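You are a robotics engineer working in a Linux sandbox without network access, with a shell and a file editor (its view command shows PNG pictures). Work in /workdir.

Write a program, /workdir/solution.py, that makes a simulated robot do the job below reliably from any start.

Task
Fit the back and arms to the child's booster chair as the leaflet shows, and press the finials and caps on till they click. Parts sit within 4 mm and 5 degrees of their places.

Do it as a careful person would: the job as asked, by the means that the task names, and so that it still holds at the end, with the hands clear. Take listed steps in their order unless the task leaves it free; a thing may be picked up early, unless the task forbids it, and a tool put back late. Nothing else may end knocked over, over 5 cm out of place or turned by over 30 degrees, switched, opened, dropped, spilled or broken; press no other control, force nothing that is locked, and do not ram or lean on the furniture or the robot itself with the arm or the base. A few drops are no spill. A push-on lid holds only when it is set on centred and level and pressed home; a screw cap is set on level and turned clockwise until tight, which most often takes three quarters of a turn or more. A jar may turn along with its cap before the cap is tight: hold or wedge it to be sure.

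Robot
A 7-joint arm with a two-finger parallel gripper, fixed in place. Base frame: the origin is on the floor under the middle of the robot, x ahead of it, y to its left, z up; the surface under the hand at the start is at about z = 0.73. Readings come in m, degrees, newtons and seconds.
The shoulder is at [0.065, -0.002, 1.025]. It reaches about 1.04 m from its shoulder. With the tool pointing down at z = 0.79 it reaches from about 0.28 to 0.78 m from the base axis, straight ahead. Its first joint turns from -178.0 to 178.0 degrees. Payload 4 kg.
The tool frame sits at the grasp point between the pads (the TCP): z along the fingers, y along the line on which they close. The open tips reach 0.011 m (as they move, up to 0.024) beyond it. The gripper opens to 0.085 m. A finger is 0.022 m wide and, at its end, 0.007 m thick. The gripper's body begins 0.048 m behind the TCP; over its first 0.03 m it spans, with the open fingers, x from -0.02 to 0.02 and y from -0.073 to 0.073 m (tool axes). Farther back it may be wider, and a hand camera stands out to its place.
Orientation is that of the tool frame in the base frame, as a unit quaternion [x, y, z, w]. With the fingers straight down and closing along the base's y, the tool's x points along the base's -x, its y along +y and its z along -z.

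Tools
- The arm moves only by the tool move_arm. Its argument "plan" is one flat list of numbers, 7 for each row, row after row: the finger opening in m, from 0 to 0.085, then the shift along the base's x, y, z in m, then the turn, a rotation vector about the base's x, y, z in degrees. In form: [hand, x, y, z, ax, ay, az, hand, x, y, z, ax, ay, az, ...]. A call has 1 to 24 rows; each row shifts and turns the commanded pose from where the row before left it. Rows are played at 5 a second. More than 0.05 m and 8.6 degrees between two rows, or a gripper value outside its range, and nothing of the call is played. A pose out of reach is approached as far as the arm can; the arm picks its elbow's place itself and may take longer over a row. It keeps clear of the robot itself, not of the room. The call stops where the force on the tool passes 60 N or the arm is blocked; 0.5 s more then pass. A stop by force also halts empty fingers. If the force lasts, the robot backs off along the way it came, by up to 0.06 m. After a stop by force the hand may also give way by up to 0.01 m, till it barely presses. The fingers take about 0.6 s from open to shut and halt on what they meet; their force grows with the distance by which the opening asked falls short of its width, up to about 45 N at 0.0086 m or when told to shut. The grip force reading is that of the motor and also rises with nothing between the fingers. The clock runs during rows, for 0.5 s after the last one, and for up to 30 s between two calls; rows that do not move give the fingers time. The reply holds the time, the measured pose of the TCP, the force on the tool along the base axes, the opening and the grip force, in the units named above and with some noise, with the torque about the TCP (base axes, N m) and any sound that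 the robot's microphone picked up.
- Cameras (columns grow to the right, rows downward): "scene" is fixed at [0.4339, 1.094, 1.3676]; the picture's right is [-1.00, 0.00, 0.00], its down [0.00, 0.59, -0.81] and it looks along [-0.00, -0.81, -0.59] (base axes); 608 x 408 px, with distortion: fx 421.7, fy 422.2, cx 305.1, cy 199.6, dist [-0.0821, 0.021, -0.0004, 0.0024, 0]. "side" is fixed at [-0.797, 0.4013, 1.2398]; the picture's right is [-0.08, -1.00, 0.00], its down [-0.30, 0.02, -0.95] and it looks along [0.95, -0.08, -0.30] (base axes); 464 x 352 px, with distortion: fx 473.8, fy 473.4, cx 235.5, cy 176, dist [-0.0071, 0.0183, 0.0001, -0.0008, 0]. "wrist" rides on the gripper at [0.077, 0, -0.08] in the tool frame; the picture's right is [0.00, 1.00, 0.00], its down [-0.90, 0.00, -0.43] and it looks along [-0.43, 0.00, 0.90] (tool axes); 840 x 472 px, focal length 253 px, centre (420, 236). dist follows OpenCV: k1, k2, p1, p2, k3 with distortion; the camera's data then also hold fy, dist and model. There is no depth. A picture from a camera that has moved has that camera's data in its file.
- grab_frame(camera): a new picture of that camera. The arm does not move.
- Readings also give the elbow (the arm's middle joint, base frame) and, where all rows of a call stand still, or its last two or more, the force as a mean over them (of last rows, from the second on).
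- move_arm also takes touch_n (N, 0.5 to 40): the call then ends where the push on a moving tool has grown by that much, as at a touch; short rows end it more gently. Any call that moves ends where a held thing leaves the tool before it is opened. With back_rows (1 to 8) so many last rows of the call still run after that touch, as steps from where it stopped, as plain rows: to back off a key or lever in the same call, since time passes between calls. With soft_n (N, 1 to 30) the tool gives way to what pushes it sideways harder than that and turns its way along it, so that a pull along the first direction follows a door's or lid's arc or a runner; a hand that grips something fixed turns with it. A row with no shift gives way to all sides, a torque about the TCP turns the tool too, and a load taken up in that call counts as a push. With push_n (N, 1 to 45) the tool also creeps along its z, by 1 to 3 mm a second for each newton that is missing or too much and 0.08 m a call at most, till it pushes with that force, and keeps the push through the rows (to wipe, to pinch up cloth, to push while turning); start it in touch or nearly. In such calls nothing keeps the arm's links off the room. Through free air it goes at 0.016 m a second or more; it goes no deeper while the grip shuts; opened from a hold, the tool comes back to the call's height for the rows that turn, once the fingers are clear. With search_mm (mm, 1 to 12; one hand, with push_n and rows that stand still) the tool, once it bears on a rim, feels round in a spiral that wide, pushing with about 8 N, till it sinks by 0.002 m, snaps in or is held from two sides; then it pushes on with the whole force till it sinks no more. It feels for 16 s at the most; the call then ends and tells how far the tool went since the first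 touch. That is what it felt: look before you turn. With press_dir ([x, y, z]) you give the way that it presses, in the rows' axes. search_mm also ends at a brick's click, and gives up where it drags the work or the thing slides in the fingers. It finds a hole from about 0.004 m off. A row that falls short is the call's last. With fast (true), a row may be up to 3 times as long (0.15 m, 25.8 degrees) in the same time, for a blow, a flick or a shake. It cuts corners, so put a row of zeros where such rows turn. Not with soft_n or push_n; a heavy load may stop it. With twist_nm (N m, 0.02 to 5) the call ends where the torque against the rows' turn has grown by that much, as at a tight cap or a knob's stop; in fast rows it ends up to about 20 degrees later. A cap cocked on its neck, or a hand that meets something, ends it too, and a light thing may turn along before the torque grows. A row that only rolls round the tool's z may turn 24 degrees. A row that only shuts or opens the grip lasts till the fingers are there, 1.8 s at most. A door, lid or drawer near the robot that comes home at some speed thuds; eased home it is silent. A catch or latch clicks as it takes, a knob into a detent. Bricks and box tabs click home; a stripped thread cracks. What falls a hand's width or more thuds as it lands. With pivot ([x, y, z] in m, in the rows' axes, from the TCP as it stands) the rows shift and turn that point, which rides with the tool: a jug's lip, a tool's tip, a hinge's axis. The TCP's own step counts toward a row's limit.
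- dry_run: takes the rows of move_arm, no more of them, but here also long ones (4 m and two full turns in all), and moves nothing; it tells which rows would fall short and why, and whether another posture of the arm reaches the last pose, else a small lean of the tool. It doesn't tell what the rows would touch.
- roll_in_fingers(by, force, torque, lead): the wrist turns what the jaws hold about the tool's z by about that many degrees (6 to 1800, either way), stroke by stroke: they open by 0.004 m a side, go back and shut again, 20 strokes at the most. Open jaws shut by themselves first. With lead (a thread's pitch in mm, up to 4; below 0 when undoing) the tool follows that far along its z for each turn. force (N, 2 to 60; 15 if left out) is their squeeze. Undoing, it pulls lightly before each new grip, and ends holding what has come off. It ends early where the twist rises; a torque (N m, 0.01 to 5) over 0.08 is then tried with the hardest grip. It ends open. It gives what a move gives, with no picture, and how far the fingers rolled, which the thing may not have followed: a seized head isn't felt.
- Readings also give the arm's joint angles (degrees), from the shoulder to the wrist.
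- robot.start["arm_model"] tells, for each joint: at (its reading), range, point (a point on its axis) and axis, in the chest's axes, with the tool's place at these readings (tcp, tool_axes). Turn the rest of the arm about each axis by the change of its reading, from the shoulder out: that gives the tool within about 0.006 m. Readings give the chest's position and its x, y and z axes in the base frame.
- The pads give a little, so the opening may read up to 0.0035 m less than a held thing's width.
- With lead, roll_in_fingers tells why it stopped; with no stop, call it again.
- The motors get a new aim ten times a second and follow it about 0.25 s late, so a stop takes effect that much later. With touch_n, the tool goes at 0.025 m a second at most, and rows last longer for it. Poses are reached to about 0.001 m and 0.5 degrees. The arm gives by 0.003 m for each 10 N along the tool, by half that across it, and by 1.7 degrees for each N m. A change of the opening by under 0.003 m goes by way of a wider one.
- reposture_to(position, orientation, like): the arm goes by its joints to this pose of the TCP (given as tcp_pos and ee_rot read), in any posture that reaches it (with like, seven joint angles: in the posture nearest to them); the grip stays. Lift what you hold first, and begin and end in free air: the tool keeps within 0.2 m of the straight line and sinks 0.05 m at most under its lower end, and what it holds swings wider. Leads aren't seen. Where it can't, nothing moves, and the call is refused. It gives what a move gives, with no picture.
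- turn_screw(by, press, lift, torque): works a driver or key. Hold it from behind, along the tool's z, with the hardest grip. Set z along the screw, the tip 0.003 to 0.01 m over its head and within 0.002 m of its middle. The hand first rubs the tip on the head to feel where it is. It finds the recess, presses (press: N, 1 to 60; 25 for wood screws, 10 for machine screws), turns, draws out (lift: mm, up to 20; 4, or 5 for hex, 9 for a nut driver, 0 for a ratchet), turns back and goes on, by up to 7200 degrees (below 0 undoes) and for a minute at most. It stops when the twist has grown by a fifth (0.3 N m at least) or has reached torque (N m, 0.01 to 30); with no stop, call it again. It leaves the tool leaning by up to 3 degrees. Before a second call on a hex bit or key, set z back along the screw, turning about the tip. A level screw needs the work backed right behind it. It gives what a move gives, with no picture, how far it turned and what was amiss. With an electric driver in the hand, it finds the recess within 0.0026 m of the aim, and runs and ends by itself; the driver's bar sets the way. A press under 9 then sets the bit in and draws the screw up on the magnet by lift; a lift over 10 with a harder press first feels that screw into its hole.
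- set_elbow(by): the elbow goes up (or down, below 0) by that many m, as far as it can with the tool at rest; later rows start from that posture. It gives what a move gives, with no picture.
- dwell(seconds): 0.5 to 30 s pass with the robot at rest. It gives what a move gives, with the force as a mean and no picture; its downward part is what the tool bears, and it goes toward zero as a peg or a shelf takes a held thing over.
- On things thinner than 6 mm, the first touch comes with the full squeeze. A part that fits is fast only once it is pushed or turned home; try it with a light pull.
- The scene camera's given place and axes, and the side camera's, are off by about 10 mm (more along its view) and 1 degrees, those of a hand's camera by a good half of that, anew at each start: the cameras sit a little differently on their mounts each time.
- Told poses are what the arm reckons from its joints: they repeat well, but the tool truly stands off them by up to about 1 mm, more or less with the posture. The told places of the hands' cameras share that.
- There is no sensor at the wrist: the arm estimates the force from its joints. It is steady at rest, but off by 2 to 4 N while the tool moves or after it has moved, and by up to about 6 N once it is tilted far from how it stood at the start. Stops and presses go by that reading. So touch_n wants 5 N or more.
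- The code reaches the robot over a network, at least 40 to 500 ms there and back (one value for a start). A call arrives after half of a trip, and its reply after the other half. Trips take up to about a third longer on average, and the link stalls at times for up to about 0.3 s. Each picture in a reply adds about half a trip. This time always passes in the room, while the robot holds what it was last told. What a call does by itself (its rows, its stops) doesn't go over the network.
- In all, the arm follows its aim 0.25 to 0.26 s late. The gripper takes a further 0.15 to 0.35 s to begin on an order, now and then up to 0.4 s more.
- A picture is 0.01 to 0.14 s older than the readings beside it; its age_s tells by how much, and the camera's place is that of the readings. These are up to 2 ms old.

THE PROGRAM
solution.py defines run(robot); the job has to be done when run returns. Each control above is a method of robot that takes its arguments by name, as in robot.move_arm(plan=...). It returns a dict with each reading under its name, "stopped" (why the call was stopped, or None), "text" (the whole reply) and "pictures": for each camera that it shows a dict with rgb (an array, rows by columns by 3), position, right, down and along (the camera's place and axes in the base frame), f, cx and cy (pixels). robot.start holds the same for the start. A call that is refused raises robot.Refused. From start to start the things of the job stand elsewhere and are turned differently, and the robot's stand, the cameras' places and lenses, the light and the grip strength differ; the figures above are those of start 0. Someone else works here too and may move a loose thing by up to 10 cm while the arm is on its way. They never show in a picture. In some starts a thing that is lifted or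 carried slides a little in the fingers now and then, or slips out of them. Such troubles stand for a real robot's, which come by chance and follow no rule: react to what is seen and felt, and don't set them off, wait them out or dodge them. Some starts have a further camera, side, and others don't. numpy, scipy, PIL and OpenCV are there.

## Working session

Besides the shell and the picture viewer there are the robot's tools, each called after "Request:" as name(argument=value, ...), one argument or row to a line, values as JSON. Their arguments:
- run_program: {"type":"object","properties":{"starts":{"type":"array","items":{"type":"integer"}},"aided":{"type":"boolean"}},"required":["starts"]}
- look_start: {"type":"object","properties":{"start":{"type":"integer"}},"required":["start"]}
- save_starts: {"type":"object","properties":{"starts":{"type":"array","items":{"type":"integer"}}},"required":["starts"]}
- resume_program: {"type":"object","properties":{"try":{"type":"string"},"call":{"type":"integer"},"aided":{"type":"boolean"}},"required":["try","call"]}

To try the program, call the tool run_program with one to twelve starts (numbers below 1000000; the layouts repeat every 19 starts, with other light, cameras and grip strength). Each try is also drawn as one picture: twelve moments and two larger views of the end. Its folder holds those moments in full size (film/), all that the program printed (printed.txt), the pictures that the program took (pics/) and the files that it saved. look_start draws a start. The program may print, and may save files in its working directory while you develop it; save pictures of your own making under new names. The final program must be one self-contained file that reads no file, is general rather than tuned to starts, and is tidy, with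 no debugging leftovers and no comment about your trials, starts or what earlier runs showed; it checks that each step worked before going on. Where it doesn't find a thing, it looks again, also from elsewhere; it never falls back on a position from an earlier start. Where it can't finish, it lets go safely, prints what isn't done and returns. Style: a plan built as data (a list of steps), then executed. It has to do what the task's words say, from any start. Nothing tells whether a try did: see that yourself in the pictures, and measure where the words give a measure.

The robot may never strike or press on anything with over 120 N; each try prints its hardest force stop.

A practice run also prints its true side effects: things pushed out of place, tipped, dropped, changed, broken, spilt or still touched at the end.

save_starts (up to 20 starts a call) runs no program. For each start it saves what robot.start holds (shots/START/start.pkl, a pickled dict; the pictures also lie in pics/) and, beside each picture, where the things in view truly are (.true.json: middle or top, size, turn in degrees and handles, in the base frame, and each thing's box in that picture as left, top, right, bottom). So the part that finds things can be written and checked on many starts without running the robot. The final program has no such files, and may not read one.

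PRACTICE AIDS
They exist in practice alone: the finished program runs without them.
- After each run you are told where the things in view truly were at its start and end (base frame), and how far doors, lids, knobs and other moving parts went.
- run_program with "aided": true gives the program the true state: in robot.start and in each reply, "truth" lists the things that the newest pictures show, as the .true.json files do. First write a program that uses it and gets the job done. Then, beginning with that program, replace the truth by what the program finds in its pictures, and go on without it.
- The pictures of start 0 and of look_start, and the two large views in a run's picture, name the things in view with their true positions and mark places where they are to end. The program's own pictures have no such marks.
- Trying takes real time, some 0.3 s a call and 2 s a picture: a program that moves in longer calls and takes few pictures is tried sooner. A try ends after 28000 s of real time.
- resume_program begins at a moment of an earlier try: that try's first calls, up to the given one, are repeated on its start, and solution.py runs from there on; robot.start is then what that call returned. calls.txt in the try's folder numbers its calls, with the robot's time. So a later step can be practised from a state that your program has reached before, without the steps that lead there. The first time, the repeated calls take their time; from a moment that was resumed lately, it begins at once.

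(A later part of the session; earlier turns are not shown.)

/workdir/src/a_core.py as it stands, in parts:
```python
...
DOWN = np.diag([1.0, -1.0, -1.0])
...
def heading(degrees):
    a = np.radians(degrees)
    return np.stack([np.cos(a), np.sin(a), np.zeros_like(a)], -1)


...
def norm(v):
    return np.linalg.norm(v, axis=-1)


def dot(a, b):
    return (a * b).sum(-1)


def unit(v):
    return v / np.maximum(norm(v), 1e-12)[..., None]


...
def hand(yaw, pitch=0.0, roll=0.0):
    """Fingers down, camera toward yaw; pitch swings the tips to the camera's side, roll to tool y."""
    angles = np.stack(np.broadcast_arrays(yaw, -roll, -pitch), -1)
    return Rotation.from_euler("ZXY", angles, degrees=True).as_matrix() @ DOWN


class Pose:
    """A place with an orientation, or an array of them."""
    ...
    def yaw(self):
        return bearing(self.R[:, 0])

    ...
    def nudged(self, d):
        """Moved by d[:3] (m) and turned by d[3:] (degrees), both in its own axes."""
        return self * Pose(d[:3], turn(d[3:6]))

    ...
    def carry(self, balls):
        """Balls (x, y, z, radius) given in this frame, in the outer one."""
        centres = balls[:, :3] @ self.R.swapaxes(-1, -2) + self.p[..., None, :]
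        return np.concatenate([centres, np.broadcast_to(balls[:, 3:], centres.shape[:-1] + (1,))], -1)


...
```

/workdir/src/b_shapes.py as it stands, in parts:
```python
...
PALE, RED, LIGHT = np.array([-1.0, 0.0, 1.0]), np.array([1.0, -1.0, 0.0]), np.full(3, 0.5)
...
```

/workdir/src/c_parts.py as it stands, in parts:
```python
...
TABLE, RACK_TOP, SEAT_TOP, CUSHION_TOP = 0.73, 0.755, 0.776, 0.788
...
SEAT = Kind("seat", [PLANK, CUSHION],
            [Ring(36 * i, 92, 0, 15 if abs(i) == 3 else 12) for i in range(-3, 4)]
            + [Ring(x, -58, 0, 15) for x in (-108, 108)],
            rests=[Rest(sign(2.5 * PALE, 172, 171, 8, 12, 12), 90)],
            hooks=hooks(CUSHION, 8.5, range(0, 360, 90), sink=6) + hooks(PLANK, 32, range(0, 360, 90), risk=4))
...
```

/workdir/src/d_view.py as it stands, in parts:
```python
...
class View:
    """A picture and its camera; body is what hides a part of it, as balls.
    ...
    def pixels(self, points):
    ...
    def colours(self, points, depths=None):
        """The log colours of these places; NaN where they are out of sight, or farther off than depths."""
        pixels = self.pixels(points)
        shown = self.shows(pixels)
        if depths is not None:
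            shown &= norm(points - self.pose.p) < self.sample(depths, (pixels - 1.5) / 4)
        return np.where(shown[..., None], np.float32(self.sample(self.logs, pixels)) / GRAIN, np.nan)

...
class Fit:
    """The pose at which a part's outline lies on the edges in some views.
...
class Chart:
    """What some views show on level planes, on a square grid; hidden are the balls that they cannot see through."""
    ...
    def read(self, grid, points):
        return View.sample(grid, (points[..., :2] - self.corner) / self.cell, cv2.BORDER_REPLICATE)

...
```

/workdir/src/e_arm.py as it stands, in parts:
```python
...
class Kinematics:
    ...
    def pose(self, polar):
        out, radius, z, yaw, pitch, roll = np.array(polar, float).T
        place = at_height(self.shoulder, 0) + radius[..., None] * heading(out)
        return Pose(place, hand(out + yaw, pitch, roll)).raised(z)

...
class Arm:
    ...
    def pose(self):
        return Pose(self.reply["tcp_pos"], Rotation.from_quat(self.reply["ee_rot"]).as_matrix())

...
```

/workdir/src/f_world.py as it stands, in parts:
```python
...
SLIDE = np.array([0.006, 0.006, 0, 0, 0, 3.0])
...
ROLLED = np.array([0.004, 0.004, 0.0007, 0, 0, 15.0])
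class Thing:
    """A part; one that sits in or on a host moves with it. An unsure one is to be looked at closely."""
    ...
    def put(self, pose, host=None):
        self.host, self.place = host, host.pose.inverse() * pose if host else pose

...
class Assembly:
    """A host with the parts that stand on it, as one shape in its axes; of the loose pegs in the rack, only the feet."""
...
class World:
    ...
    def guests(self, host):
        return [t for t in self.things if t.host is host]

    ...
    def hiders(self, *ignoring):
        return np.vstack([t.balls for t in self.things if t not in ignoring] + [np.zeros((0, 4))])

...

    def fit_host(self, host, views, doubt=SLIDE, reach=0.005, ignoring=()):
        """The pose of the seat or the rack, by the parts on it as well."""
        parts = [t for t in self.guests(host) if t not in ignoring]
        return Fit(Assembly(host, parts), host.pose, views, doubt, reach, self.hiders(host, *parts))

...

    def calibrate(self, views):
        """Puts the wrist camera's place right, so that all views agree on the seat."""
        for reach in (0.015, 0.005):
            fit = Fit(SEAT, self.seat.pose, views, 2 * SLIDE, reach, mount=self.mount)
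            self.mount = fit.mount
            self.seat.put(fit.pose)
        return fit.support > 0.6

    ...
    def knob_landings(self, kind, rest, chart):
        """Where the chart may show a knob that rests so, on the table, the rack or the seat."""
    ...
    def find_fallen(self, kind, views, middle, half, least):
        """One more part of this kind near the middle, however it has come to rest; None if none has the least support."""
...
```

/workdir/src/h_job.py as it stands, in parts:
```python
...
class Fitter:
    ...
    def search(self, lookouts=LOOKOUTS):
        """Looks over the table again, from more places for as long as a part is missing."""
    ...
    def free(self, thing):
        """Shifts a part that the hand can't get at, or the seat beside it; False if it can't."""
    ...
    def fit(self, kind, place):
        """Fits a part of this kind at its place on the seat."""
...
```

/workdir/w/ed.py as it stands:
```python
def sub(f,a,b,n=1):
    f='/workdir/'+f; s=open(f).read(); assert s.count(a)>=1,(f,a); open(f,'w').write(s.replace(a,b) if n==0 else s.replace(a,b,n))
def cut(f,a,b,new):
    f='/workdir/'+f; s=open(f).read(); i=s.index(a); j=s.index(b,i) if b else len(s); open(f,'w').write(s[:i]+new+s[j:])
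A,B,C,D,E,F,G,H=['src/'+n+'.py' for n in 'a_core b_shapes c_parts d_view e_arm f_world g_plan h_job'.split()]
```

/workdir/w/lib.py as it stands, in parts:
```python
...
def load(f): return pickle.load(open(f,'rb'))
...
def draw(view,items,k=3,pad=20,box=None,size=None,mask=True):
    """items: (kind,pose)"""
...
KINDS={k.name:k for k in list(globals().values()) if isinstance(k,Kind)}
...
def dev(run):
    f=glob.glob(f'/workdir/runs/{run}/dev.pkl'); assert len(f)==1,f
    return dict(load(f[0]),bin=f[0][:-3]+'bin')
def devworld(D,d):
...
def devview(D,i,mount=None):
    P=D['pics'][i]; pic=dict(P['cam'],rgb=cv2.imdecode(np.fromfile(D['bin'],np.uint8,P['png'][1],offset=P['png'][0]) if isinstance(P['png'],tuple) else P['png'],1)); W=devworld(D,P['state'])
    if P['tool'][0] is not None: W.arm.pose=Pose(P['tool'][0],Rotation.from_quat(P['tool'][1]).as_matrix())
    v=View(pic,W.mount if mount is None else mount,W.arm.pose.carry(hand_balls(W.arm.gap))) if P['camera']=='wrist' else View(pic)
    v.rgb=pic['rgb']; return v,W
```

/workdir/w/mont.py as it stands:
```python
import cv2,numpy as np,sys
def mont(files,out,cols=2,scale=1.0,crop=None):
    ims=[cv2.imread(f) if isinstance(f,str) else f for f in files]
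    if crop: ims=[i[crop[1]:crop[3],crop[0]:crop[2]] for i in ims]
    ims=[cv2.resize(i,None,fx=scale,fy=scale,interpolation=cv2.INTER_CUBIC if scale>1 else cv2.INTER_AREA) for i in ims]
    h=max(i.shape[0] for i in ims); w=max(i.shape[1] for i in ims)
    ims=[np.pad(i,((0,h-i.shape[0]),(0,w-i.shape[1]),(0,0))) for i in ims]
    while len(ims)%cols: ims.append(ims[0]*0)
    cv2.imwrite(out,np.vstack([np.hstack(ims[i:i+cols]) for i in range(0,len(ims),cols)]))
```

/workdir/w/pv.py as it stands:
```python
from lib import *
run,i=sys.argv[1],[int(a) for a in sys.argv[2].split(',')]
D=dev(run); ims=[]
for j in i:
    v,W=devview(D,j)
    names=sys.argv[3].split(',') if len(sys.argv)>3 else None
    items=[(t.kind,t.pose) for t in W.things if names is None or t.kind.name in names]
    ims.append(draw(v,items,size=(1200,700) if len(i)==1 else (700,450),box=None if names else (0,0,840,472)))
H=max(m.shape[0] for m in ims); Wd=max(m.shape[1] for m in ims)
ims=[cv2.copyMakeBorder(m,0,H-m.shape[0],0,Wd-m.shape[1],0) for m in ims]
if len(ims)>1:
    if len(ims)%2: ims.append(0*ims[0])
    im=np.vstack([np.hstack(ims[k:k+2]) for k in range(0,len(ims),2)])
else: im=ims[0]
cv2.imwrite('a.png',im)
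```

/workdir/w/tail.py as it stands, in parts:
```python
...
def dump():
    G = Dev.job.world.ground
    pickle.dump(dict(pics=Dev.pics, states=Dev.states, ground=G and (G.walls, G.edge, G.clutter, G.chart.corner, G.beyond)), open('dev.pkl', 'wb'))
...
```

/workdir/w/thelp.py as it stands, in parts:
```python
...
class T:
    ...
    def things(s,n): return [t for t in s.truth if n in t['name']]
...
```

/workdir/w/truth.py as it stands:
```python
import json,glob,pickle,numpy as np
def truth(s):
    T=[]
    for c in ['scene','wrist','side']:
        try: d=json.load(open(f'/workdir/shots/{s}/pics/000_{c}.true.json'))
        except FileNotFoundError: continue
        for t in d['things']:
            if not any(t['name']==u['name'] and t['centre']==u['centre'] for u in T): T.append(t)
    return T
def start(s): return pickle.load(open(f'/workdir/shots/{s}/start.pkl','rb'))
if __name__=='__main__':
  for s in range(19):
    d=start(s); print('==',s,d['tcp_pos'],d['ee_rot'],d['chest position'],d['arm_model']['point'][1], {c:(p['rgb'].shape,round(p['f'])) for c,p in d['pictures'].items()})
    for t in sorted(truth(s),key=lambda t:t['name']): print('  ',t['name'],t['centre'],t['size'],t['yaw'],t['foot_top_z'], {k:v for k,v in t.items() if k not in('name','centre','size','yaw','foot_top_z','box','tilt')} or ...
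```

```bash
cd /workdir/runs; for s in 269 273 275; do echo "#### $s"; awk '/== fit .*finial/{f=1} f' 062_start$s/dev.txt | grep "==\|!!\|FORCED\|find_" | cut -c1-130 | head -48; done
```

```text
#### 269
[408 789.5] == fit (state 114) finial 
[408 789.5] == take (state 115) cost 1.6 finial 0 None
[414 800.7] == set_down (state 116) cost 1.6 finial 0 seat
[414 800.7]    FORCED DROP
[415 805.0] !!  set_down forced drop
[415 805.0] !!  fit forced drop
[415 805.0] == recover (state 117)
[417 808.0] == search (state 118)
[427 820.4]     find_rack True
[427 820.4]     find_fallen finial [0.447 0.323 0.799] lean 90 None TRUE e2 t112
[427 820.4] == look_closely (state 119) finial
[440 841.1]     find_fallen finial [0.446 0.324 0.8  ] lean 90 None TRUE e2 t112
[440 841.1] == fit (state 120) finial 
[440 841.1] == take (state 121) cost 0.9 finial 0 None
[446 855.3] == set_down (state 122) cost 0.9 finial 0 seat
[447 858.5] == lower (state 123) seat 
[451 864.0] == press (state 124) seat  0
[452 865.5] == let_go (state 125)  seat
[454 868.6] == verify (state 126) finial
[455 868.6] == fit (state 127) finial 
[455 868.6] == take (state 128) cost 14.3 finial 0 None
[461 878.6] == set_down (state 129) cost 14.3 finial 0 seat
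[463 884.5] == lower (state 130) seat 
[515 936.7] !!  lower the finial does not go into its place
[515 936.7] !!  set_down the finial does not go into its place
[515 936.7] !!  fit the finial does not go into its place
[515 936.7] == recover (state 131)
[516 938.4] == search (state 132)
[526 952.5]     find_rack True
[526 952.5] == fit (state 133) finial 
[526 952.5] == take (state 134) cost 4.2 finial 0 None
[526 952.5] == set_down (state 135) cost 4.2 finial 0 seat
[527 956.9] == lower (state 136) seat 
[579 1009.4] !!  lower the finial does not go into its place
[579 1009.4] !!  set_down the finial does not go into its place
[579 1009.4] !!  fit the finial does not go into its place
[579 1009.4] == recover (state 137)
[580 1011.1] == search (state 138)
[591 1028.1]     find_rack True
[591 1028.1] == fit (state 139) finial 
[591 1028.1] == take (state 140) cost 4.4 finial 0 None
[591 1028.1] == set_down (state 141) cost 4.4 finial 0 seat
[592 1033.4] == lower (state 142) seat 
[644 1086.5] !!  lower the finial does not go into its place
[644 1086.5] !!  set_down the finial does not go into its place
[644 1086.5] !!  fit the finial does not go into its place
[644 1086.5] == recover (state 143)
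[645 1088.2] == search (state 144)
#### 273
[347 607.2] == fit (state 111) finial 
[347 607.2] == take (state 112) cost 1.8 finial 0 None
[353 618.7] == set_down (state 113) cost 1.8 finial 0 seat
[353 618.7]    FORCED DROP
[354 622.1] !!  set_down forced drop
[354 622.1] !!  fit forced drop
[354 622.1] == recover (state 114)
[356 624.3] == search (state 115)
[366 637.3]     find_rack True
[366 637.3]     find_fallen finial [0.654 0.149 0.799] lean 90 None TRUE e1 t87
[366 637.3] == look_closely (state 116) finial
[379 667.0]     find_fallen finial [0.654 0.15  0.799] lean 90 None TRUE e0 t87
[379 667.0] == fit (state 117) finial 
[379 667.0] == take (state 118) cost 0.4 finial 0 None
[386 683.2] == set_down (state 119) cost 0.4 finial 0 seat
[387 687.4] == lower (state 120) seat 
[391 692.6] == press (state 121) seat  0
[392 694.0] == let_go (state 122)  seat
[394 696.8] == verify (state 123) finial
[395 696.8] == fit (state 124) finial 
[395 696.8] == tip (state 125) finial
[395 696.8] == rearrange (state 126) finial 
[395 696.8] == shove (state 127) cost 1.6 seat None None
[403 710.3] == search (state 128)
[413 721.3]     find_seat False
[413 721.3] !!  search the seat was not found
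[413 721.3] !!  shove the seat was not found
[413 721.3] !!  fit the seat was not found
[413 721.3] == recover (state 129)
[415 724.9] == search (state 130)
[425 738.5]     find_seat True
[425 738.5]     find_rack True
[425 738.5] == fit (state 131) finial 
[425 738.5] == tip (state 132) finial
[425 738.5] == rearrange (state 133) finial 
[425 738.5] == take (state 134) cost 27.0 finial 2 None
[433 754.4]    FORCED DROP
[434 756.3] !!  take forced drop
[434 756.3] !!  rearrange forced drop
[434 756.3] !!  fit forced drop
[434 756.3] == recover (state 135)
[436 758.9] == search (state 136)
[446 770.5]     find_rack True
[446 770.5]     find_fallen finial [0.649 0.151 0.799] lean 180 None TRUE e1 t180
[446 770.5] == look_closely (state 137) finial
[461 797.2]     find_fallen finial [0.649 0.15  0.798] lean 180 None TRUE e1 t180
[461 797.2] == fit (state 138) finial 
[461 797.2] == tip (state 139) finial
#### 275
[444 895.0] == fit (state 119) finial 
[444 895.0] == take (state 120) cost 1.5 finial 0 None
[450 907.6] == set_down (state 121) cost 1.5 finial 0 seat
[450 907.6]    FORCED DROP
[451 910.1] !!  set_down forced drop
[451 910.1] !!  fit forced drop
[451 910.1] == recover (state 122)
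[453 913.0] == search (state 123)
[463 926.1]     find_rack True
[463 926.1]     find_fallen finial [0.187 0.514 0.741] lean 180 None TRUE e1 t180
[463 926.1] == look_closely (state 124) finial
[478 952.9]     find_fallen finial [0.187 0.514 0.743] lean 0 None TRUE e3 t180
[478 952.9] == fit (state 125) finial 
[478 952.9] == take (state 126) cost -0.1 finial 0 None
[484 964.5] == set_down (state 127) cost -0.1 finial 0 seat
[485 967.6] == lower (state 128) seat 
[537 1016.1] !!  lower the finial does not go into its place
[537 1016.1] !!  set_down the finial does not go into its place
[537 1016.1] !!  fit the finial does not go into its place
[537 1016.1] == recover (state 129)
[538 1017.1] == search (state 130)
[548 1030.0]     find_rack True
[548 1030.0] == fit (state 131) finial 
[548 1030.0] == take (state 132) cost -0.4 finial 0 None
[548 1030.0] == set_down (state 133) cost -0.4 finial 0 seat
[549 1033.1] == lower (state 134) seat 
[601 1081.7] !!  lower the finial does not go into its place
[601 1081.7] !!  set_down the finial does not go into its place
[601 1081.7] !!  fit the finial does not go into its place
[601 1081.7] == recover (state 135)
[602 1082.7] == search (state 136)
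[612 1095.7]     find_rack True
[612 1095.7] == fit (state 137) finial 
[612 1095.7] == take (state 138) cost -1.3 finial 0 None
[612 1095.7] == set_down (state 139) cost -1.3 finial 0 seat
[613 1101.1] == lower (state 140) seat 
[665 1157.8] !!  lower the finial does not go into its place
[665 1157.8] !!  set_down the finial does not go into its place
[665 1157.8] !!  fit the finial does not go into its place
[665 1157.8] == give_up (state 141)
[666 1158.9] == set_down (state 142) cost 0.0 finial None None
[668 1164.3] == let_go (state 143)  None
```

```bash
cd /workdir/runs; awk '/== fit .*finial/{f=1} f' 062_start274/dev.txt | grep "==\|!!\|FORCED\|find_\|PIC" | cut -c1-110 | awk '/PIC/{p=p" "$(NF-1);next}{if(p)print "   pics"p;p="";print}' | sed -n 22,90p; echo; echo "### 270";  awk '/== fit .*rail/{f=1} f' 062_start270/dev.txt | grep "==\|!!\|FORCED\|find_\|PIC" | cut -c1-110 | awk '/PIC/{p=p" "$(NF-1);next}{if(p)print "   pics"p;p="";print}' | head -70
```

```text
[362 804.3] == press (state 104) seat  0
[363 806.1] == let_go (state 105)  seat
[365 809.5] == verify (state 106) finial
   pics 125
[366 809.5] == fit (state 107) finial 
[366 809.5] == tip (state 108) finial
[366 809.5] == rearrange (state 109) finial 
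[366 809.5] == shove (state 110) cost 18.5 seat None None
   pics 126
[375 833.1] == search (state 111)
   pics 127 128 129 130 131
[385 850.1]     find_seat False
[385 850.1] !!  search the seat was not found
[385 850.1] !!  shove the seat was not found
[385 850.1] !!  fit the seat was not found
[385 850.1] == recover (state 112)
[387 855.9] == search (state 113)
   pics 132 133 134 135 136
[397 871.4]     find_seat False
[397 871.4] !!  search the seat was not found
[397 871.4] !!  recover the seat was not found
[397 871.4] == recover (state 114)
[399 876.3] == search (state 115)
   pics 137 138 139 140 141
[409 893.1]     find_seat True
[409 893.1]     find_rack True
[409 893.1] == fit (state 116) finial 
[409 893.1] == tip (state 117) finial
[409 893.1] == rearrange (state 118) finial 
[409 893.1] == shove (state 119) cost 16.5 seat None None
   pics 142
[418 915.6] == search (state 120)
   pics 143 144 145 146 147
[428 931.7]     find_seat True
[428 931.7]     find_rack True
[428 931.7] == tip (state 121) finial
[428 931.7] == rearrange (state 122) finial 
[428 931.7] == take (state 123) cost 22.0 finial 2 None
   pics 148
[434 951.3] !!  take the hand met something on its way to the finial
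[434 951.3] !!  rearrange the hand met something on its way to the finial
[434 951.3] !!  fit the hand met something on its way to the finial
[434 951.3] == recover (state 124)
[436 954.5] == search (state 125)
   pics 149 150 151 152 153
[447 976.6]     find_rack True
[447 976.6] == look_closely (state 126) finial
   pics 154 155 156 157 158
[461 1006.1]     find_fallen finial [0.249 0.72  0.741] lean 180 None TRUE e1 t180
[461 1006.1] == fit (state 127) finial 
[461 1006.1] == tip (state 128) finial
[461 1006.1] == rearrange (state 129) finial 
[461 1006.1] == take (state 130) cost 18.1 finial 2 None
   pics 159
[467 1025.1] !!  take the hand met something on its way to the finial
[467 1025.1] !!  rearrange the hand met something on its way to the finial
[467 1025.1] !!  fit the hand met something on its way to the finial
[467 1025.1] == give_up (state 131)

### 270
[280 468.4] == fit (state 90) crest rail 
[280 468.4] == take (state 91) cost 2.4 crest rail 0 None
   pics 101 102
[287 479.2] == set_down (state 92) cost 2.4 crest rail 0 seat
[287 479.2]    FORCED DROP
[288 482.7] !!  set_down forced drop
[288 482.7] !!  fit forced drop
[288 482.7] == recover (state 93)
[290 485.1] == search (state 94)
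   pics 103 104 105 106 107
[300 498.5]     find_rack True
[300 498.5]     find_fallen crest rail [0.664 0.459 0.738] lean 87 None TRUE e2 t90
[300 498.5] == look_closely (state 95) crest rail
   pics 108 109 110 111
[309 544.4]     find_fallen crest rail [0.663 0.459 0.739] lean 91 None TRUE e1 t90
[309 544.4] == fit (state 96) crest rail 
[309 544.4] == tip (state 97) crest rail
[309 544.4] == take (state 98) cost 16.1 crest rail 4 None
   pics 112 113
[317 571.2] !!  tip the part slipped out of the fingers
[317 571.2] !!  fit the part slipped out of the fingers
[317 571.2] == recover (state 99)
[319 573.6] == search (state 100)
   pics 114 115 116 117 118
[329 586.3]     find_rack True
[329 586.3]     find_fallen crest rail [0.676 0.535 0.739] lean 88 None TRUE e1 t90
[329 586.3] == look_closely (state 101) crest rail
   pics 119 120 121 122 123
[341 632.2]     find_fallen crest rail [0.675 0.535 0.74 ] lean 89 None TRUE e1 t90
[341 632.2] == fit (state 102) crest rail 
[341 632.2] == tip (state 103) crest rail
[341 632.2] == take (state 104) cost 16.5 crest rail 4 None
   pics 124 125
[353 672.9] == look_closely (state 105) crest rail
   pics 126 127 128 129 130 131
[371 701.4]     find_fallen crest rail [-0.016  0.676  0.747] lean 0 None TRUE e1 t0
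[371 701.4] == take (state 106) cost 0.3 crest rail 0 None
   pics 132 133
[378 728.3] == set_down (state 107) cost 0.3 crest rail 0 seat
[379 729.4] !!  set_down the part slipped out of the fingers
[379 729.4] !!  fit the part slipped out of the fingers
[379 729.4] == recover (state 108)
[381 732.3] == search (state 109)
   pics 134 135 136 137 138
[391 748.2]     find_rack True
[391 748.2] == look_closely (state 110) crest rail
   pics 139 140 141 142 143 144
[404 767.6]     find_fallen crest rail [-0.017  0.67   0.747] lean 1 None TRUE e1 t0
[404 767.6] == fit (state 111) crest rail 
[404 767.6] == take (state 112) cost -2.1 crest rail 0 None
   pics 145 146
[411 792.2] == set_down (state 113) cost -2.1 crest rail 0 seat
[412 793.4] !!  set_down the part slipped out of the fingers
[412 793.4] !!  fit the part slipped out of the fingers
[412 793.4] == give_up (state 114)
```

```bash
cd /workdir/runs; grep -A22 "state 106" 062_start270/dev.txt | cut -c1-220;  grep -A16 "state 112" 062_start270/dev.txt | tail -7| cut -c1-220; grep -A14 "state 98)" 062_start270/dev.txt | tail -6| cut -c1-220; cd ../w; python pv.py 062_start270 133,134,112,113
```

```text
[371 701.4] == take (state 106) cost 0.3 crest rail 0 None
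[372 721.8]   move 4  [0.6285 0.8238] [97 -3 10  0] F [-0.2, -0.3, 0.9] T [0.13, -0.05, -0.01] gap 34.9 elb -23
[373 721.8] PIC 132 wrist
[373 721.8]     fit crest rail 1 sup 0.80 ends 0.84 n 132 [-0.2  0.4  0.   0.  -0.   0.3] lean 0.0
[374 722.8]   move 1  [0.627  0.8194] [97 -2 10  0] F [0.7, 0.3, -0.3] T [-0.07, 0.06, -0.03] gap 34.9 elb -24
[375 725.6]   move 11 {'touch_n': 9.0} [0.6276 0.7656] [97 -2 10  0] F [1.4, -1.2, 0.0] T [0.22, 0.1, 0.1] gap 34.9 elb -23
[376 725.6] PIC 133 wrist
[376 725.6]     fit crest rail 1 sup 0.96 ends 0.73 n 123 [ 0.4 -0.5 -0.  -0.   0.  -0.2] lean 0.0
[376 725.6]     fit crest rail 1 sup 0.96 ends 0.73 n 123 [ 0. -0. -0. -0.  0. -0.] lean 0.0
[377 727.1]   move 1  [0.6277 0.7661] [97 -2 10  0] F [1.2, -1.2, 0.9] T [0.31, 0.04, 0.13] gap 19.9 elb -23
[378 728.3]   move 3  [0.6268 0.8063] [97 -2 10  0] F [-0.1, -0.6, 0.8] T [0.13, -0.16, 0.01] gap 20.4 elb -24
[378 728.3] == set_down (state 107) cost 0.3 crest rail 0 seat
[379 729.4]   move 16  [0.6266 0.8066] [96 -2 10  0] F [1.4, 0.8, 1.5] T [-0.13, -0.05, 0.07] gap 0.0 elb -23 stopped in row 1: the held thing left the tool; the commanded pose is now the measured one
[379 729.4] !!  set_down the part slipped out of the fingers
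[379 729.4] !!  fit the part slipped out of the fingers
[379 729.4] == recover (state 108)
[380 730.6]   move 1  [0.6266 0.8061] [97 -2 10  0] F [0.8, 0.0, 0.0] T [0.02, -0.05, 0.09] gap 18.1 elb -25
[381 732.3]   move 5  [0.6266 0.8965] [97 -2 10  0] F [-0.7, -1.7, -0.8] T [0.33, -0.22, -0.01] gap 18.1 elb -26
[381 732.3] == search (state 109)
[382 737.2]   move 18  [0.4073 1.0792] [30  0 15  0] F [0.3, -0.9, 1.0] T [0.19, -0.12, 0.11] gap 0.0 elb -1
[383 737.2] PIC 134 wrist
[384 739.5]   move 4  [0.5493 1.0797] [33  0 30  0] F [0.1, -1.2, -0.3] T [0.27, -0.18, 0.23] gap 0.0 elb 8
[385 739.5] PIC 135 wrist
[411 792.2]   move 3  [0.624  0.8078] [97 -2  0  0] F [-0.2, -0.9, -0.6] T [0.19, -0.11, -0.02] gap 19.9 elb -46
[411 792.2] == set_down (state 113) cost -2.1 crest rail 0 seat
[412 793.4]   move 10  [0.625  0.8074] [96 -1  0  1] F [4.8, 0.1, 1.3] T [-0.01, 0.39, 0.12] gap 0.0 elb -45 stopped in row 2: the held thing left the tool; the commanded pose is now the measured one
[412 793.4] !!  set_down the part slipped out of the fingers
[412 793.4] !!  fit the part slipped out of the fingers
[412 793.4] == give_up (state 114)
[413 794.6]   move 1  [0.6242 0.8065] [97 -2  0  0] F [0.2, -0.8, 0.4] T [0.14, -0.01, 0.1] gap 18.1 elb -47
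[315 566.8]   move 1  [0.7557 0.7653] [  37 -103  -10  -13] F [1.1, -0.9, 3.7] T [0.36, 0.14, 0.12] gap 35.3 elb -5
[316 568.0]   move 3  [0.7544 0.8026] [  37 -103  -10  -13] F [0.1, -1.3, -0.8] T [0.37, 0.08, 0.18] gap 35.3 elb -5
[317 571.2]   move 24  [0.7586 0.8616] [ 50 -74  -9 -16] F [-2.3, -0.4, 0.2] T [0.17, -0.36, -0.1] gap 0.0 elb -18 heard: thud stopped in row 10: the held thing left the tool; the commanded pose is now the measured one
[317 571.2] !!  tip the part slipped out of the fingers
[317 571.2] !!  fit the part slipped out of the fingers
[317 571.2] == recover (state 99)
```

View /workdir/w/a.png

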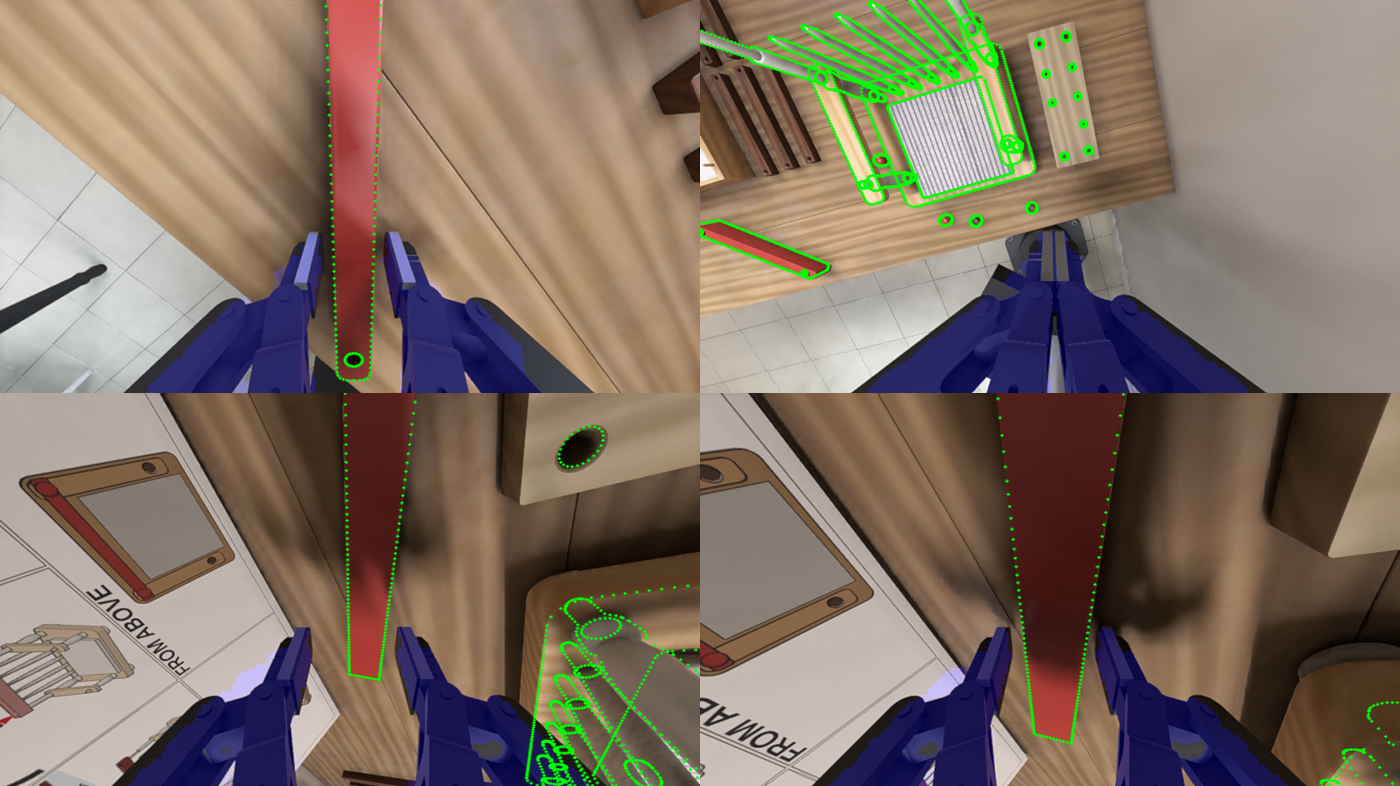

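```bash
cd /workdir/w; sed -n '/state 110)/,/state 111)/p' ../runs/062_start274/dev.txt | cut -c1-190; cat > t4.py <<'E'
from lib import *
run,pics=sys.argv[1],[int(a) for a in sys.argv[2].split(',')]
D=dev(run); V=[devview(D,j)[0] for j in pics]; W=devview(D,pics[-1])[1]
T=[u for u in D['pics'][pics[-1]]['truth'] if 'seat' in u['name']][0]; print('true',T['centre'],T.get('turn'),T.get('yaw'),'belief',W.seat.pose.p.round(3),W.seat.pose.yaw.round(1))
f=W.fit(W.seat,V,2*SLIDE,0.008); print('fit',round(f.support,2),f.count,f.pose.p.round(3),f.pose.yaw.round(1))
f=W.fit_host(W.seat,V,2*SLIDE,0.008); print('host',round(f.support,2),f.count,f.pose.p.round(3),f.pose.yaw.round(1))
chart=Chart(V,W.seat.pose.p,0.52,0.004); before=W.seat.pose
for sc,c in chart.search(*SEAT.rests[0][:2],SEAT_TOP,most=2):
    for q in range(4):
        g=c.nudged([0,0,0,0,0,90*q]).nudged([0,0.018,0,0,0,0]); f=Fit(SEAT,g,V,2*SLIDE,0.012); W.seat.put(g); h=W.fit_host(W.seat,V,2*SLIDE,0.012)
        W.seat.put(f.pose); k=W.fit(W.seat,V,2*SLIDE,0.008)
        print(round(sc,2),q,g.p.round(3),g.yaw.round(),'|',round(f.support,2),f.pose.p.round(3),'| host',round(h.support,2),h.pose.p.round(3),h.pose.yaw.round(1),'| hid',round(k.support,2))
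E
python t4.py 062_start274 127,128,129,130,131;  python t4.py 062_start274 132,133,134,135,136 | head -7; python pv.py 062_start274 128,130,126,131
```

```text
[366 809.5] == shove (state 110) cost 18.5 seat None None
[367 816.5]   move 17  [0.5119 0.9001] [43  1 10  0] F [-0.2, -1.8, 0.2] T [0.28, -0.07, -0.04] gap 44.6 elb 44
[368 816.5] PIC 126 wrist
[368 816.5]     fit seat 1 sup 0.74 ends 0.74 n 282 [ 0.6  0.1  0.   0.   0.  -0.3] lean 0.0
[369 818.5]   move 1  [0.5114 0.8967] [43  1 10  0] F [1.5, -0.8, 1.1] T [0.19, 0.13, 0.05] gap 44.6 elb 44
[370 820.5]   move 5 {'touch_n': 9.0} [0.5114 0.8752] [43  2 10  0] F [-0.5, -1.4, -0.3] T [0.27, -0.15, -0.11] gap 44.6 elb 44
[371 822.8]   move 1  [0.5118 0.8757] [43  2 10  0] F [-0.4, -0.7, -0.7] T [0.23, -0.17, -0.06] gap 29.9 elb 44
[372 827.4]   move 18 {'touch_n': 35.0} [0.4371 0.8785] [42  0 11  0] F [9.5, 6.7, 3.2] T [0.24, 0.03, -1.09] gap 31.0 elb 38
[373 828.6]   move 1 {'touch_n': 30.0} [0.4376 0.8784] [42  0 11  0] F [7.0, 5.0, 2.0] T [0.2, -0.16, -0.98] gap 31.0 elb 37
[374 831.5]   move 1  [0.4397 0.8785] [43 -1 11 -1] F [-0.9, 0.5, 0.3] T [-0.02, -0.12, -0.17] gap 44.6 elb 38 out of reach, approached as far as the arm can: row 1 (row 1: the arm can't tak
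[375 833.1]   move 3  [0.4327 0.9211] [43 -1 11 -1] F [-0.5, -0.1, -1.0] T [0.03, -0.33, -0.04] gap 44.6 elb 34
[375 833.1] == search (state 111)
true [0.34, 0.405, 0.759] None -54.0 belief [0.325 0.39  0.776] -45.5
fit 0.19 1340 [0.323 0.392 0.776] -48.3
host 0.17 4838 [0.326 0.393 0.776] -46.1
0.92 0 [0.311 0.413 0.776] 36.0 | 0.22 [0.311 0.41  0.776] | host 0.15 [0.313 0.412 0.776] 36.0 | hid 0.27
0.92 1 [0.307 0.387 0.776] 126.0 | 0.37 [0.311 0.384 0.776] | host 0.31 [0.311 0.384 0.776] 125.8 | hid 0.48
0.92 2 [0.332 0.383 0.776] -144.0 | 0.23 [0.332 0.381 0.776] | host 0.16 [0.335 0.382 0.776] -143.8 | hid 0.27
0.92 3 [0.336 0.409 0.776] -54.0 | 0.5 [0.34  0.405 0.776] | host 0.72 [0.34  0.405 0.776] -54.3 | hid 0.73
0.58 0 [0.08  0.918 0.776] 48.0 | 0.3 [0.075 0.918 0.776] | host 0.18 [0.08  0.923 0.776] 45.3 | hid 0.34
0.58 1 [0.081 0.893 0.776] 138.0 | 0.29 [0.072 0.893 0.776] | host 0.12 [0.08  0.895 0.776] 136.8 | hid 0.32
0.58 2 [0.107 0.894 0.776] -132.0 | 0.26 [0.105 0.898 0.776] | host 0.13 [0.107 0.899 0.776] -135.0 | hid 0.26
0.58 3 [0.105 0.919 0.776] -42.0 | 0.24 [0.103 0.925 0.776] | host 0.16 [0.104 0.927 0.776] -45.0 | hid 0.28
true [0.34, 0.405, 0.759] None -54.0 belief [0.325 0.39  0.776] -45.5
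fit 0.19 1330 [0.322 0.392 0.776] -48.6
host 0.17 4797 [0.326 0.393 0.776] -46.1
0.92 0 [0.311 0.413 0.776] 36.0 | 0.22 [0.311 0.41  0.776] | host 0.16 [0.311 0.41  0.776] 35.4 | hid 0.26
0.92 1 [0.307 0.387 0.776] 126.0 | 0.36 [0.311 0.384 0.776] | host 0.31 [0.311 0.384 0.776] 125.9 | hid 0.47
0.92 2 [0.332 0.383 0.776] -144.0 | 0.23 [0.332 0.381 0.776] | host 0.16 [0.334 0.381 0.776] -143.2 | hid 0.27
0.92 3 [0.336 0.409 0.776] -54.0 | 0.49 [0.34  0.405 0.776] | host 0.73 [0.34  0.405 0.776] -54.3 | hid 0.72
```

View /workdir/w/a.png

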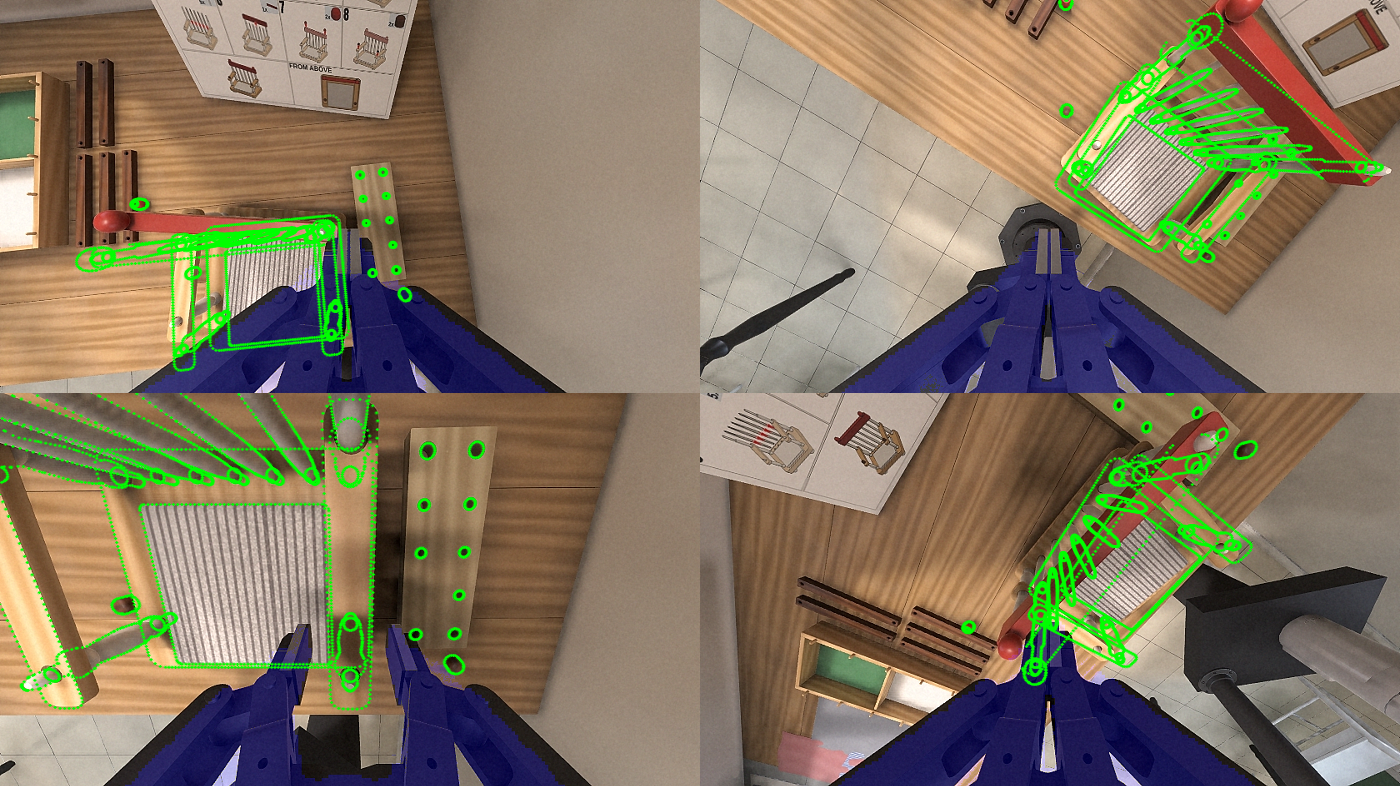

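```bash
cd /workdir/w; python - <<'E'
from ed import *
cut(F,"    def fit_host(","    def calibrate(",'''    def fit_host(self, host, views, doubt=SLIDE, reach=0.005, ignoring=(), mount=None):
        """The pose of the seat or the rack, by the parts on it as well."""
        parts = [t for t in self.guests(host) if t not in ignoring]
        return Fit(Assembly(host, parts), host.pose, views, doubt, reach, self.hiders(host, *parts), mount=mount)

    def find_seat(self, chart):
        """Finds the seat by its cushion."""
        if self.seat is None:
            self.seat = Thing(SEAT, Pose())
            self.things.append(self.seat)
        before, fits, mount = self.seat.pose, [], None if self.mount.any() else self.mount
        for (_, cushion), yaw in product(chart.search(*SEAT.rests[0][:2], SEAT_TOP, most=2), range(0, 360, 90)):
            self.seat.put(cushion.nudged([0, 0, 0, 0, 0, yaw]).nudged([0, 0.018, 0, 0, 0, 0]))
            fits.append(self.fit_host(self.seat, chart.views, 2 * SLIDE, 0.012, mount=mount))
            for view in chart.views:
                view.pose = view.told.nudged(self.mount)
        best = max((fit for fit in fits if fit.support > 0.5), key=lambda fit: fit.support, default=None)
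        self.seat.put(best.pose if best else before)
        return best is not None

''')
E
grep -n "PIC\|look_closely\|find_fallen" ../runs/062_start275/dev.txt | awk '/look_closely.*finial/{f=1} f' | head -12 | cut -c1-100;  grep -n "PIC\|look_closely\|find_fallen" ../runs/062_start269/dev.txt | awk '/look_closely.*finial/{f=1} f' | head -9 | cut -c1-100; cat ff2.py
```

```text
231:[114 206.6] == look_closely (state 37) finial
233:[116 219.3] PIC 42 wrist
237:[120 228.7] PIC 43 wrist
239:[122 231.2] PIC 44 wrist
241:[124 233.6] PIC 45 wrist
244:[127 236.2] PIC 46 wrist
248:[131 240.8] PIC 47 wrist
249:[131 240.8]     find_fallen finial [0.061 0.47  0.741] lean 0 None TRUE e1 t0
253:[133 246.3] PIC 48 wrist
257:[136 250.5] PIC 49 wrist
265:[140 257.0] PIC 50 wrist
270:[142 259.3] PIC 51 wrist
819:[427 820.4] == look_closely (state 119) finial
821:[429 826.5] PIC 150 wrist
823:[431 832.2] PIC 151 wrist
826:[434 835.7] PIC 152 wrist
828:[436 837.5] PIC 153 wrist
830:[438 839.3] PIC 154 wrist
832:[440 841.1] PIC 155 wrist
833:[440 841.1]     find_fallen finial [0.446 0.324 0.8  ] lean 90 None TRUE e2 t112
837:[442 847.3] PIC 156 wrist
from lib import *
for a in sys.argv[1:]:
    run,st,name=a.split(':'); D=dev(run); S=D['states'][int(st)]; nxt=D['states'][int(st)+1]['call']
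    idx=[i for i,p in enumerate(D['pics']) if S['call']<p['state']['call']<=nxt][:5]
    V=[devview(D,i)[0] for i in idx]; W=devworld(D,S); kind=KINDS[name.replace('_',' ')]
    W.things=[t for t in W.things if not(t.kind is kind and t.unsure)]
    prev=D['states'][int(st)-1]; W.lost_at=next((Pose(*prev['tool'])(p) for n,p,R,h,x in prev['things'] if h=='arm'),None)
    t0=time.time(); t=W.find_fallen(kind,V,W.seat.pose.p,0.52,0.45)
    print(a,np.round(W.lost_at,2),t and np.round(t.middle,3),t and round(t.pose.lean),[(u['centre'],u['tilt']) for u in D['pics'][idx[-1]]['truth'] if name.split('_')[-1] in u['name'] and 'cap' not in u['name']],f"{time.time()-t0:.0f}s")
```

```bash
cd /workdir/w; cat > t5.py <<'E'
from lib import *
def closeviews(run,st):
    D=dev(run); S=D['states'][st]; nxt=D['states'][st+1]['call']
    idx=[i for i,p in enumerate(D['pics']) if S['call']<p['state']['call']<=nxt]
    return D,S,idx,[devview(D,i)[0] for i in idx],devworld(D,S)
if __name__=='__main__':
  rows=[]
  for a in sys.argv[1:]:
    run,st,name=a.split(':'); D,S,idx,V,W=closeviews(run,int(st)); kind=KINDS[name]
    t=next(t for t in W.things if t.kind is kind and t.unsure); W.things.remove(t)
    ch=Chart(V,t.middle,0.14,0.004,W.hiders()*[1,1,1,.9]); best=[]
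    for rest in kind.rests:
        th=W.knob_landings(kind,rest,ch); fs=sorted([W.fit(x,V,ROLLED,0.004,0.5) for x in th],key=lambda f:-(f.support-.55)*f.count)
        print(a,[(round(f.support,2),f.count,round(f.pose.lean),f.pose(kind.middle).round(3).tolist()) for f in fs[:2]]); best.append(fs[0])
    for f in best[::2] if '275' in run else best[1:2]:
        ims=[cv2.resize(draw(v,[(kind,f.pose)],size=(200,200),pad=10),(200,200)) for v in V[:6]]; rows.append(np.hstack(ims+[0*ims[0]]*(6-len(ims))))
  cv2.imwrite('a.png',np.vstack(rows))
E
python t5.py 062_start275:124:finial 062_start269:119:finial
```

```text
062_start275:124:finial [(np.float64(0.84), 225, 0, [0.187, 0.514, 0.743]), (np.float64(0.33), 238, 0, [0.22, 0.652, 0.74])]
062_start275:124:finial [(np.float64(0.66), 326, 90, [0.187, 0.514, 0.743]), (np.float64(0.65), 308, 90, [0.187, 0.514, 0.742])]
062_start275:124:finial [(np.float64(0.68), 355, 180, [0.187, 0.514, 0.741]), (np.float64(0.24), 389, 180, [0.215, 0.646, 0.738])]
062_start269:119:finial [(np.float64(0.73), 241, 0, [0.446, 0.324, 0.8]), (np.float64(0.37), 63, 0, [0.298, 0.417, 0.787])]
062_start269:119:finial [(np.float64(0.7), 333, 90, [0.446, 0.324, 0.8]), (np.float64(0.7), 318, 90, [0.446, 0.324, 0.8])]
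062_start269:119:finial [(np.float64(0.49), 371, 180, [0.446, 0.324, 0.799]), (np.float64(0.3), 96, 180, [0.3, 0.415, 0.786])]
```

View /workdir/w/a.png

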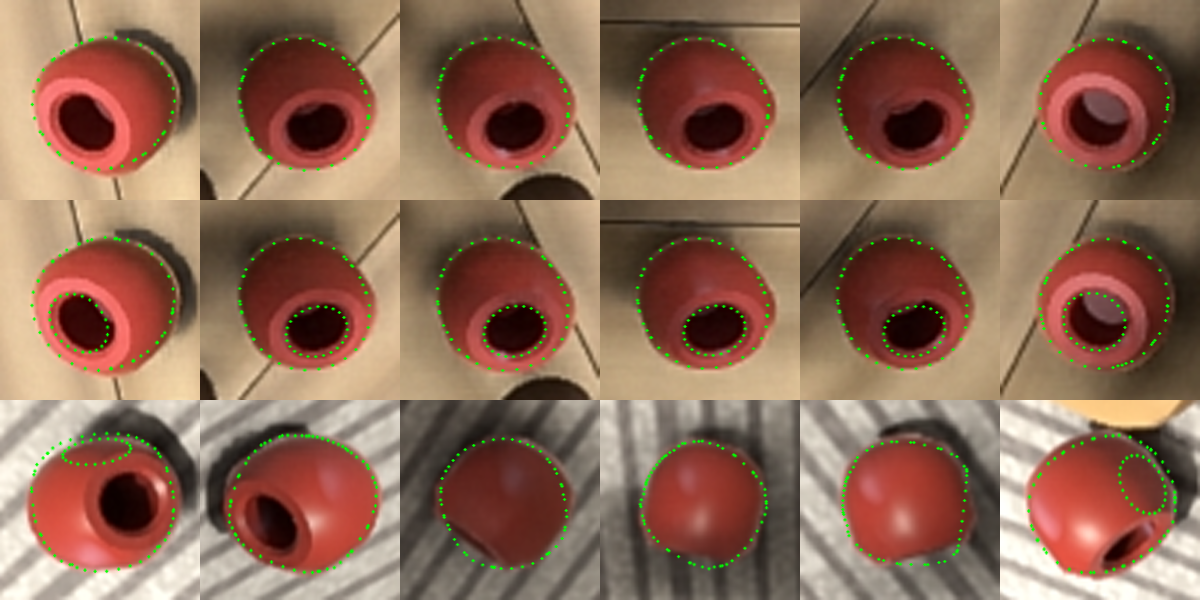

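```bash
cd /workdir/w; grep -H "== look_closely.*\(finial\|cap\)" ../runs/0[3-6]*/dev.txt | sed 's/.*runs\/\(.*\)\/dev.txt.*state \([0-9]*\)) \(.*\)/\1:\2:\3/' > knobs.txt; for r in $(cut -d: -f1 knobs.txt | sort -u); do [ -f ../runs/$r/dev.bin ] || sed -i "/^$r:/d" knobs.txt; done; wc -l knobs.txt; cut -c1-3 knobs.txt | uniq -c | tr '\n' ' '; cat > t6.py <<'E'
from t5 import *
out=[]
for a in open('knobs.txt').read().split():
    run,st,name=a.split(':')
    try:
        D,S,idx,V,W=closeviews(run,int(st)); kind=KINDS[name]
        t=next((t for t in W.things if t.kind is kind and t.unsure),None)
        if t is None or len(V)<2: continue
        W.things.remove(t); f=W.find_fallen(kind,V,t.middle,0.14,0.55)
    except Exception as e: print(a,repr(e)[:60]); continue
    if not f: continue
    T=[u for i in idx for u in D['pics'][i]['truth'] or [] if name in u['name'] and norm(u['centre']-f.middle)<0.01]
    crops=[]
    for v in V:
        c=np.round(v.pixels(f.middle)).astype(int)-40; 
        if (c<0).any() or c[0]>760 or c[1]>392: continue
        v.logs=v.logs[c[1]:c[1]+80,c[0]:c[0]+80].copy(); v.free=v.free[c[1]:c[1]+80,c[0]:c[0]+80].copy(); v.rgb=v.rgb[c[1]:c[1]+80,c[0]:c[0]+80].copy(); v.slopes=[s[c[1]:c[1]+80,c[0]:c[0]+80].copy() for s in v.slopes]; v.middle=v.middle-c
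        crops.append({k:(x.p,x.R) if isinstance(x,Pose) else x for k,x in v.__dict__.items()})
    out.append(dict(a=a,name=name,p=f.pose.p,R=f.pose.R,true=T[-1]['tilt'] if T else None,views=crops,hiders=W.hiders()))
pickle.dump(out,open('knobs.pkl','wb')); print(len(out))
E
time python t6.py 2>&1 | tail -8
```

```text
44 knobs.txt
      1 042       1 043       1 044       4 046       2 051      10 052      25 062 26
real	1m56.456s
user	1m54.699s
sys	0m0.453s
```

```bash
cd /workdir/w; cat > t7.py <<'E'
from lib import *
def mk(d):
    v=View.__new__(View); v.__dict__.update(d); v.pose=Pose(*d['pose']); v.told=Pose(*d['told']); return v
def mouth(kind,middle,views,hidden):
    tilt,yaw=(v.ravel() for v in np.meshgrid(range(70,181,10),range(0,360,10)))
    poses=Pose(np.tile(middle,(len(yaw),1)),hand(yaw,tilt)@DOWN)*Pose(-kind.middle)
    rings=np.pad(np.vstack([r*heading(np.arange(0,360,45.)) for r in (0.003,0.0068)]),((0,0),(0,1)))
    points=poses.carry(rings)[...,:3]; total=weight=0
    for view in views:
        inner,outer=np.split(view.colours(points)@LIGHT,2,axis=1)
        contrast=np.sort(outer,1)[:,2]-np.sort(inner,1)[:,-3]
        facing=np.clip(dot(unit(poses.p-view.pose.p),poses.R[...,2])-0.2,0,1)*np.isfinite((inner+outer).sum(1))
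        total,weight=total+facing*np.nan_to_num(contrast),weight+facing
    s=total/(weight+0.3); i=s.argmax(); return s[i],poses[i]
if __name__=='__main__':
  rows=[]
  for d in load('knobs.pkl'):
    kind=KINDS[d['name']]; V=[mk(v) for v in d['views']]; P=Pose(d['p'],d['R']); s,pose=mouth(kind,P(kind.middle),V,d['hiders'])
    print(d['a'],len(V),'true',d['true'],'was',round(P.lean),'mouth',round(s,2),round(pose.lean),'diff',round(np.degrees(np.arccos(np.clip(P.R[:,2]@pose.R[:,2],-1,1)))))
    ims=[cv2.resize(draw(v,[(kind,pose)],size=(90,90),pad=4,mask=False),(90,90)) for v in V[:6]]; rows.append(np.hstack(ims+[0*ims[0]]*(6-len(ims))))
  rows+=[0*rows[0]]*(len(rows)%2); h=len(rows)//2
  cv2.imwrite('a.png',np.hstack([np.vstack(rows[:h]),np.vstack(rows[h:])]))
E
python t7.py
```

```text
042_start196:10:cap 6 true 0 was 0 mouth 0.0 80 diff 80
043_start205:113:finial 6 true 0 was 0 mouth 0.17 120 diff 120
044_start220:109:cap 6 true 0 was 0 mouth 0.0 70 diff 70
046_start226:12:finial 6 true 0 was 0 mouth 0.04 80 diff 80
046_start228:59:cap 4 true None was 0 mouth 0.03 110 diff 110
051_start241:6:finial 6 true 0 was 0 mouth 0.07 90 diff 90
051_start245:10:cap 6 true None was 0 mouth 0.0 70 diff 70
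052_start255:37:cap 9 true None was 180 mouth 0.11 70 diff 110
052_start255:42:cap 2 true None was 90 mouth 0.13 80 diff 161
052_start255:56:cap 10 true None was 90 mouth 0.0 70 diff 128
052_start255:67:cap 6 true 0 was 0 mouth 0.0 70 diff 70
052_start255:70:cap 6 true 0 was 0 mouth 0.0 70 diff 70
062_start268:120:cap 6 true None was 0 mouth 0.0 70 diff 70
062_start268:145:cap 1 true None was 90 mouth 0.02 110 diff 99
062_start269:63:cap 11 true 0 was 0 mouth 0.02 80 diff 80
062_start269:119:finial 6 true 112 was 90 mouth 1.14 120 diff 66
062_start272:114:finial 5 true 0 was 0 mouth 0.1 120 diff 120
062_start273:116:finial 5 true 87 was 90 mouth 0.12 90 diff 159
062_start273:137:finial 6 true 180 was 180 mouth 1.24 180 diff 0
062_start273:144:finial 6 true 180 was 0 mouth 0.91 180 diff 180
062_start274:37:finial 6 true 0 was 0 mouth 0.04 80 diff 80
062_start274:99:finial 5 true 180 was 180 mouth 1.42 180 diff 0
062_start274:126:finial 5 true 180 was 180 mouth 1.43 180 diff 0
062_start275:37:finial 6 true 0 was 0 mouth 0.06 80 diff 80
062_start275:54:cap 6 true None was 0 mouth 0.0 70 diff 70
062_start275:124:finial 6 true 180 was 0 mouth 0.74 170 diff 170
```

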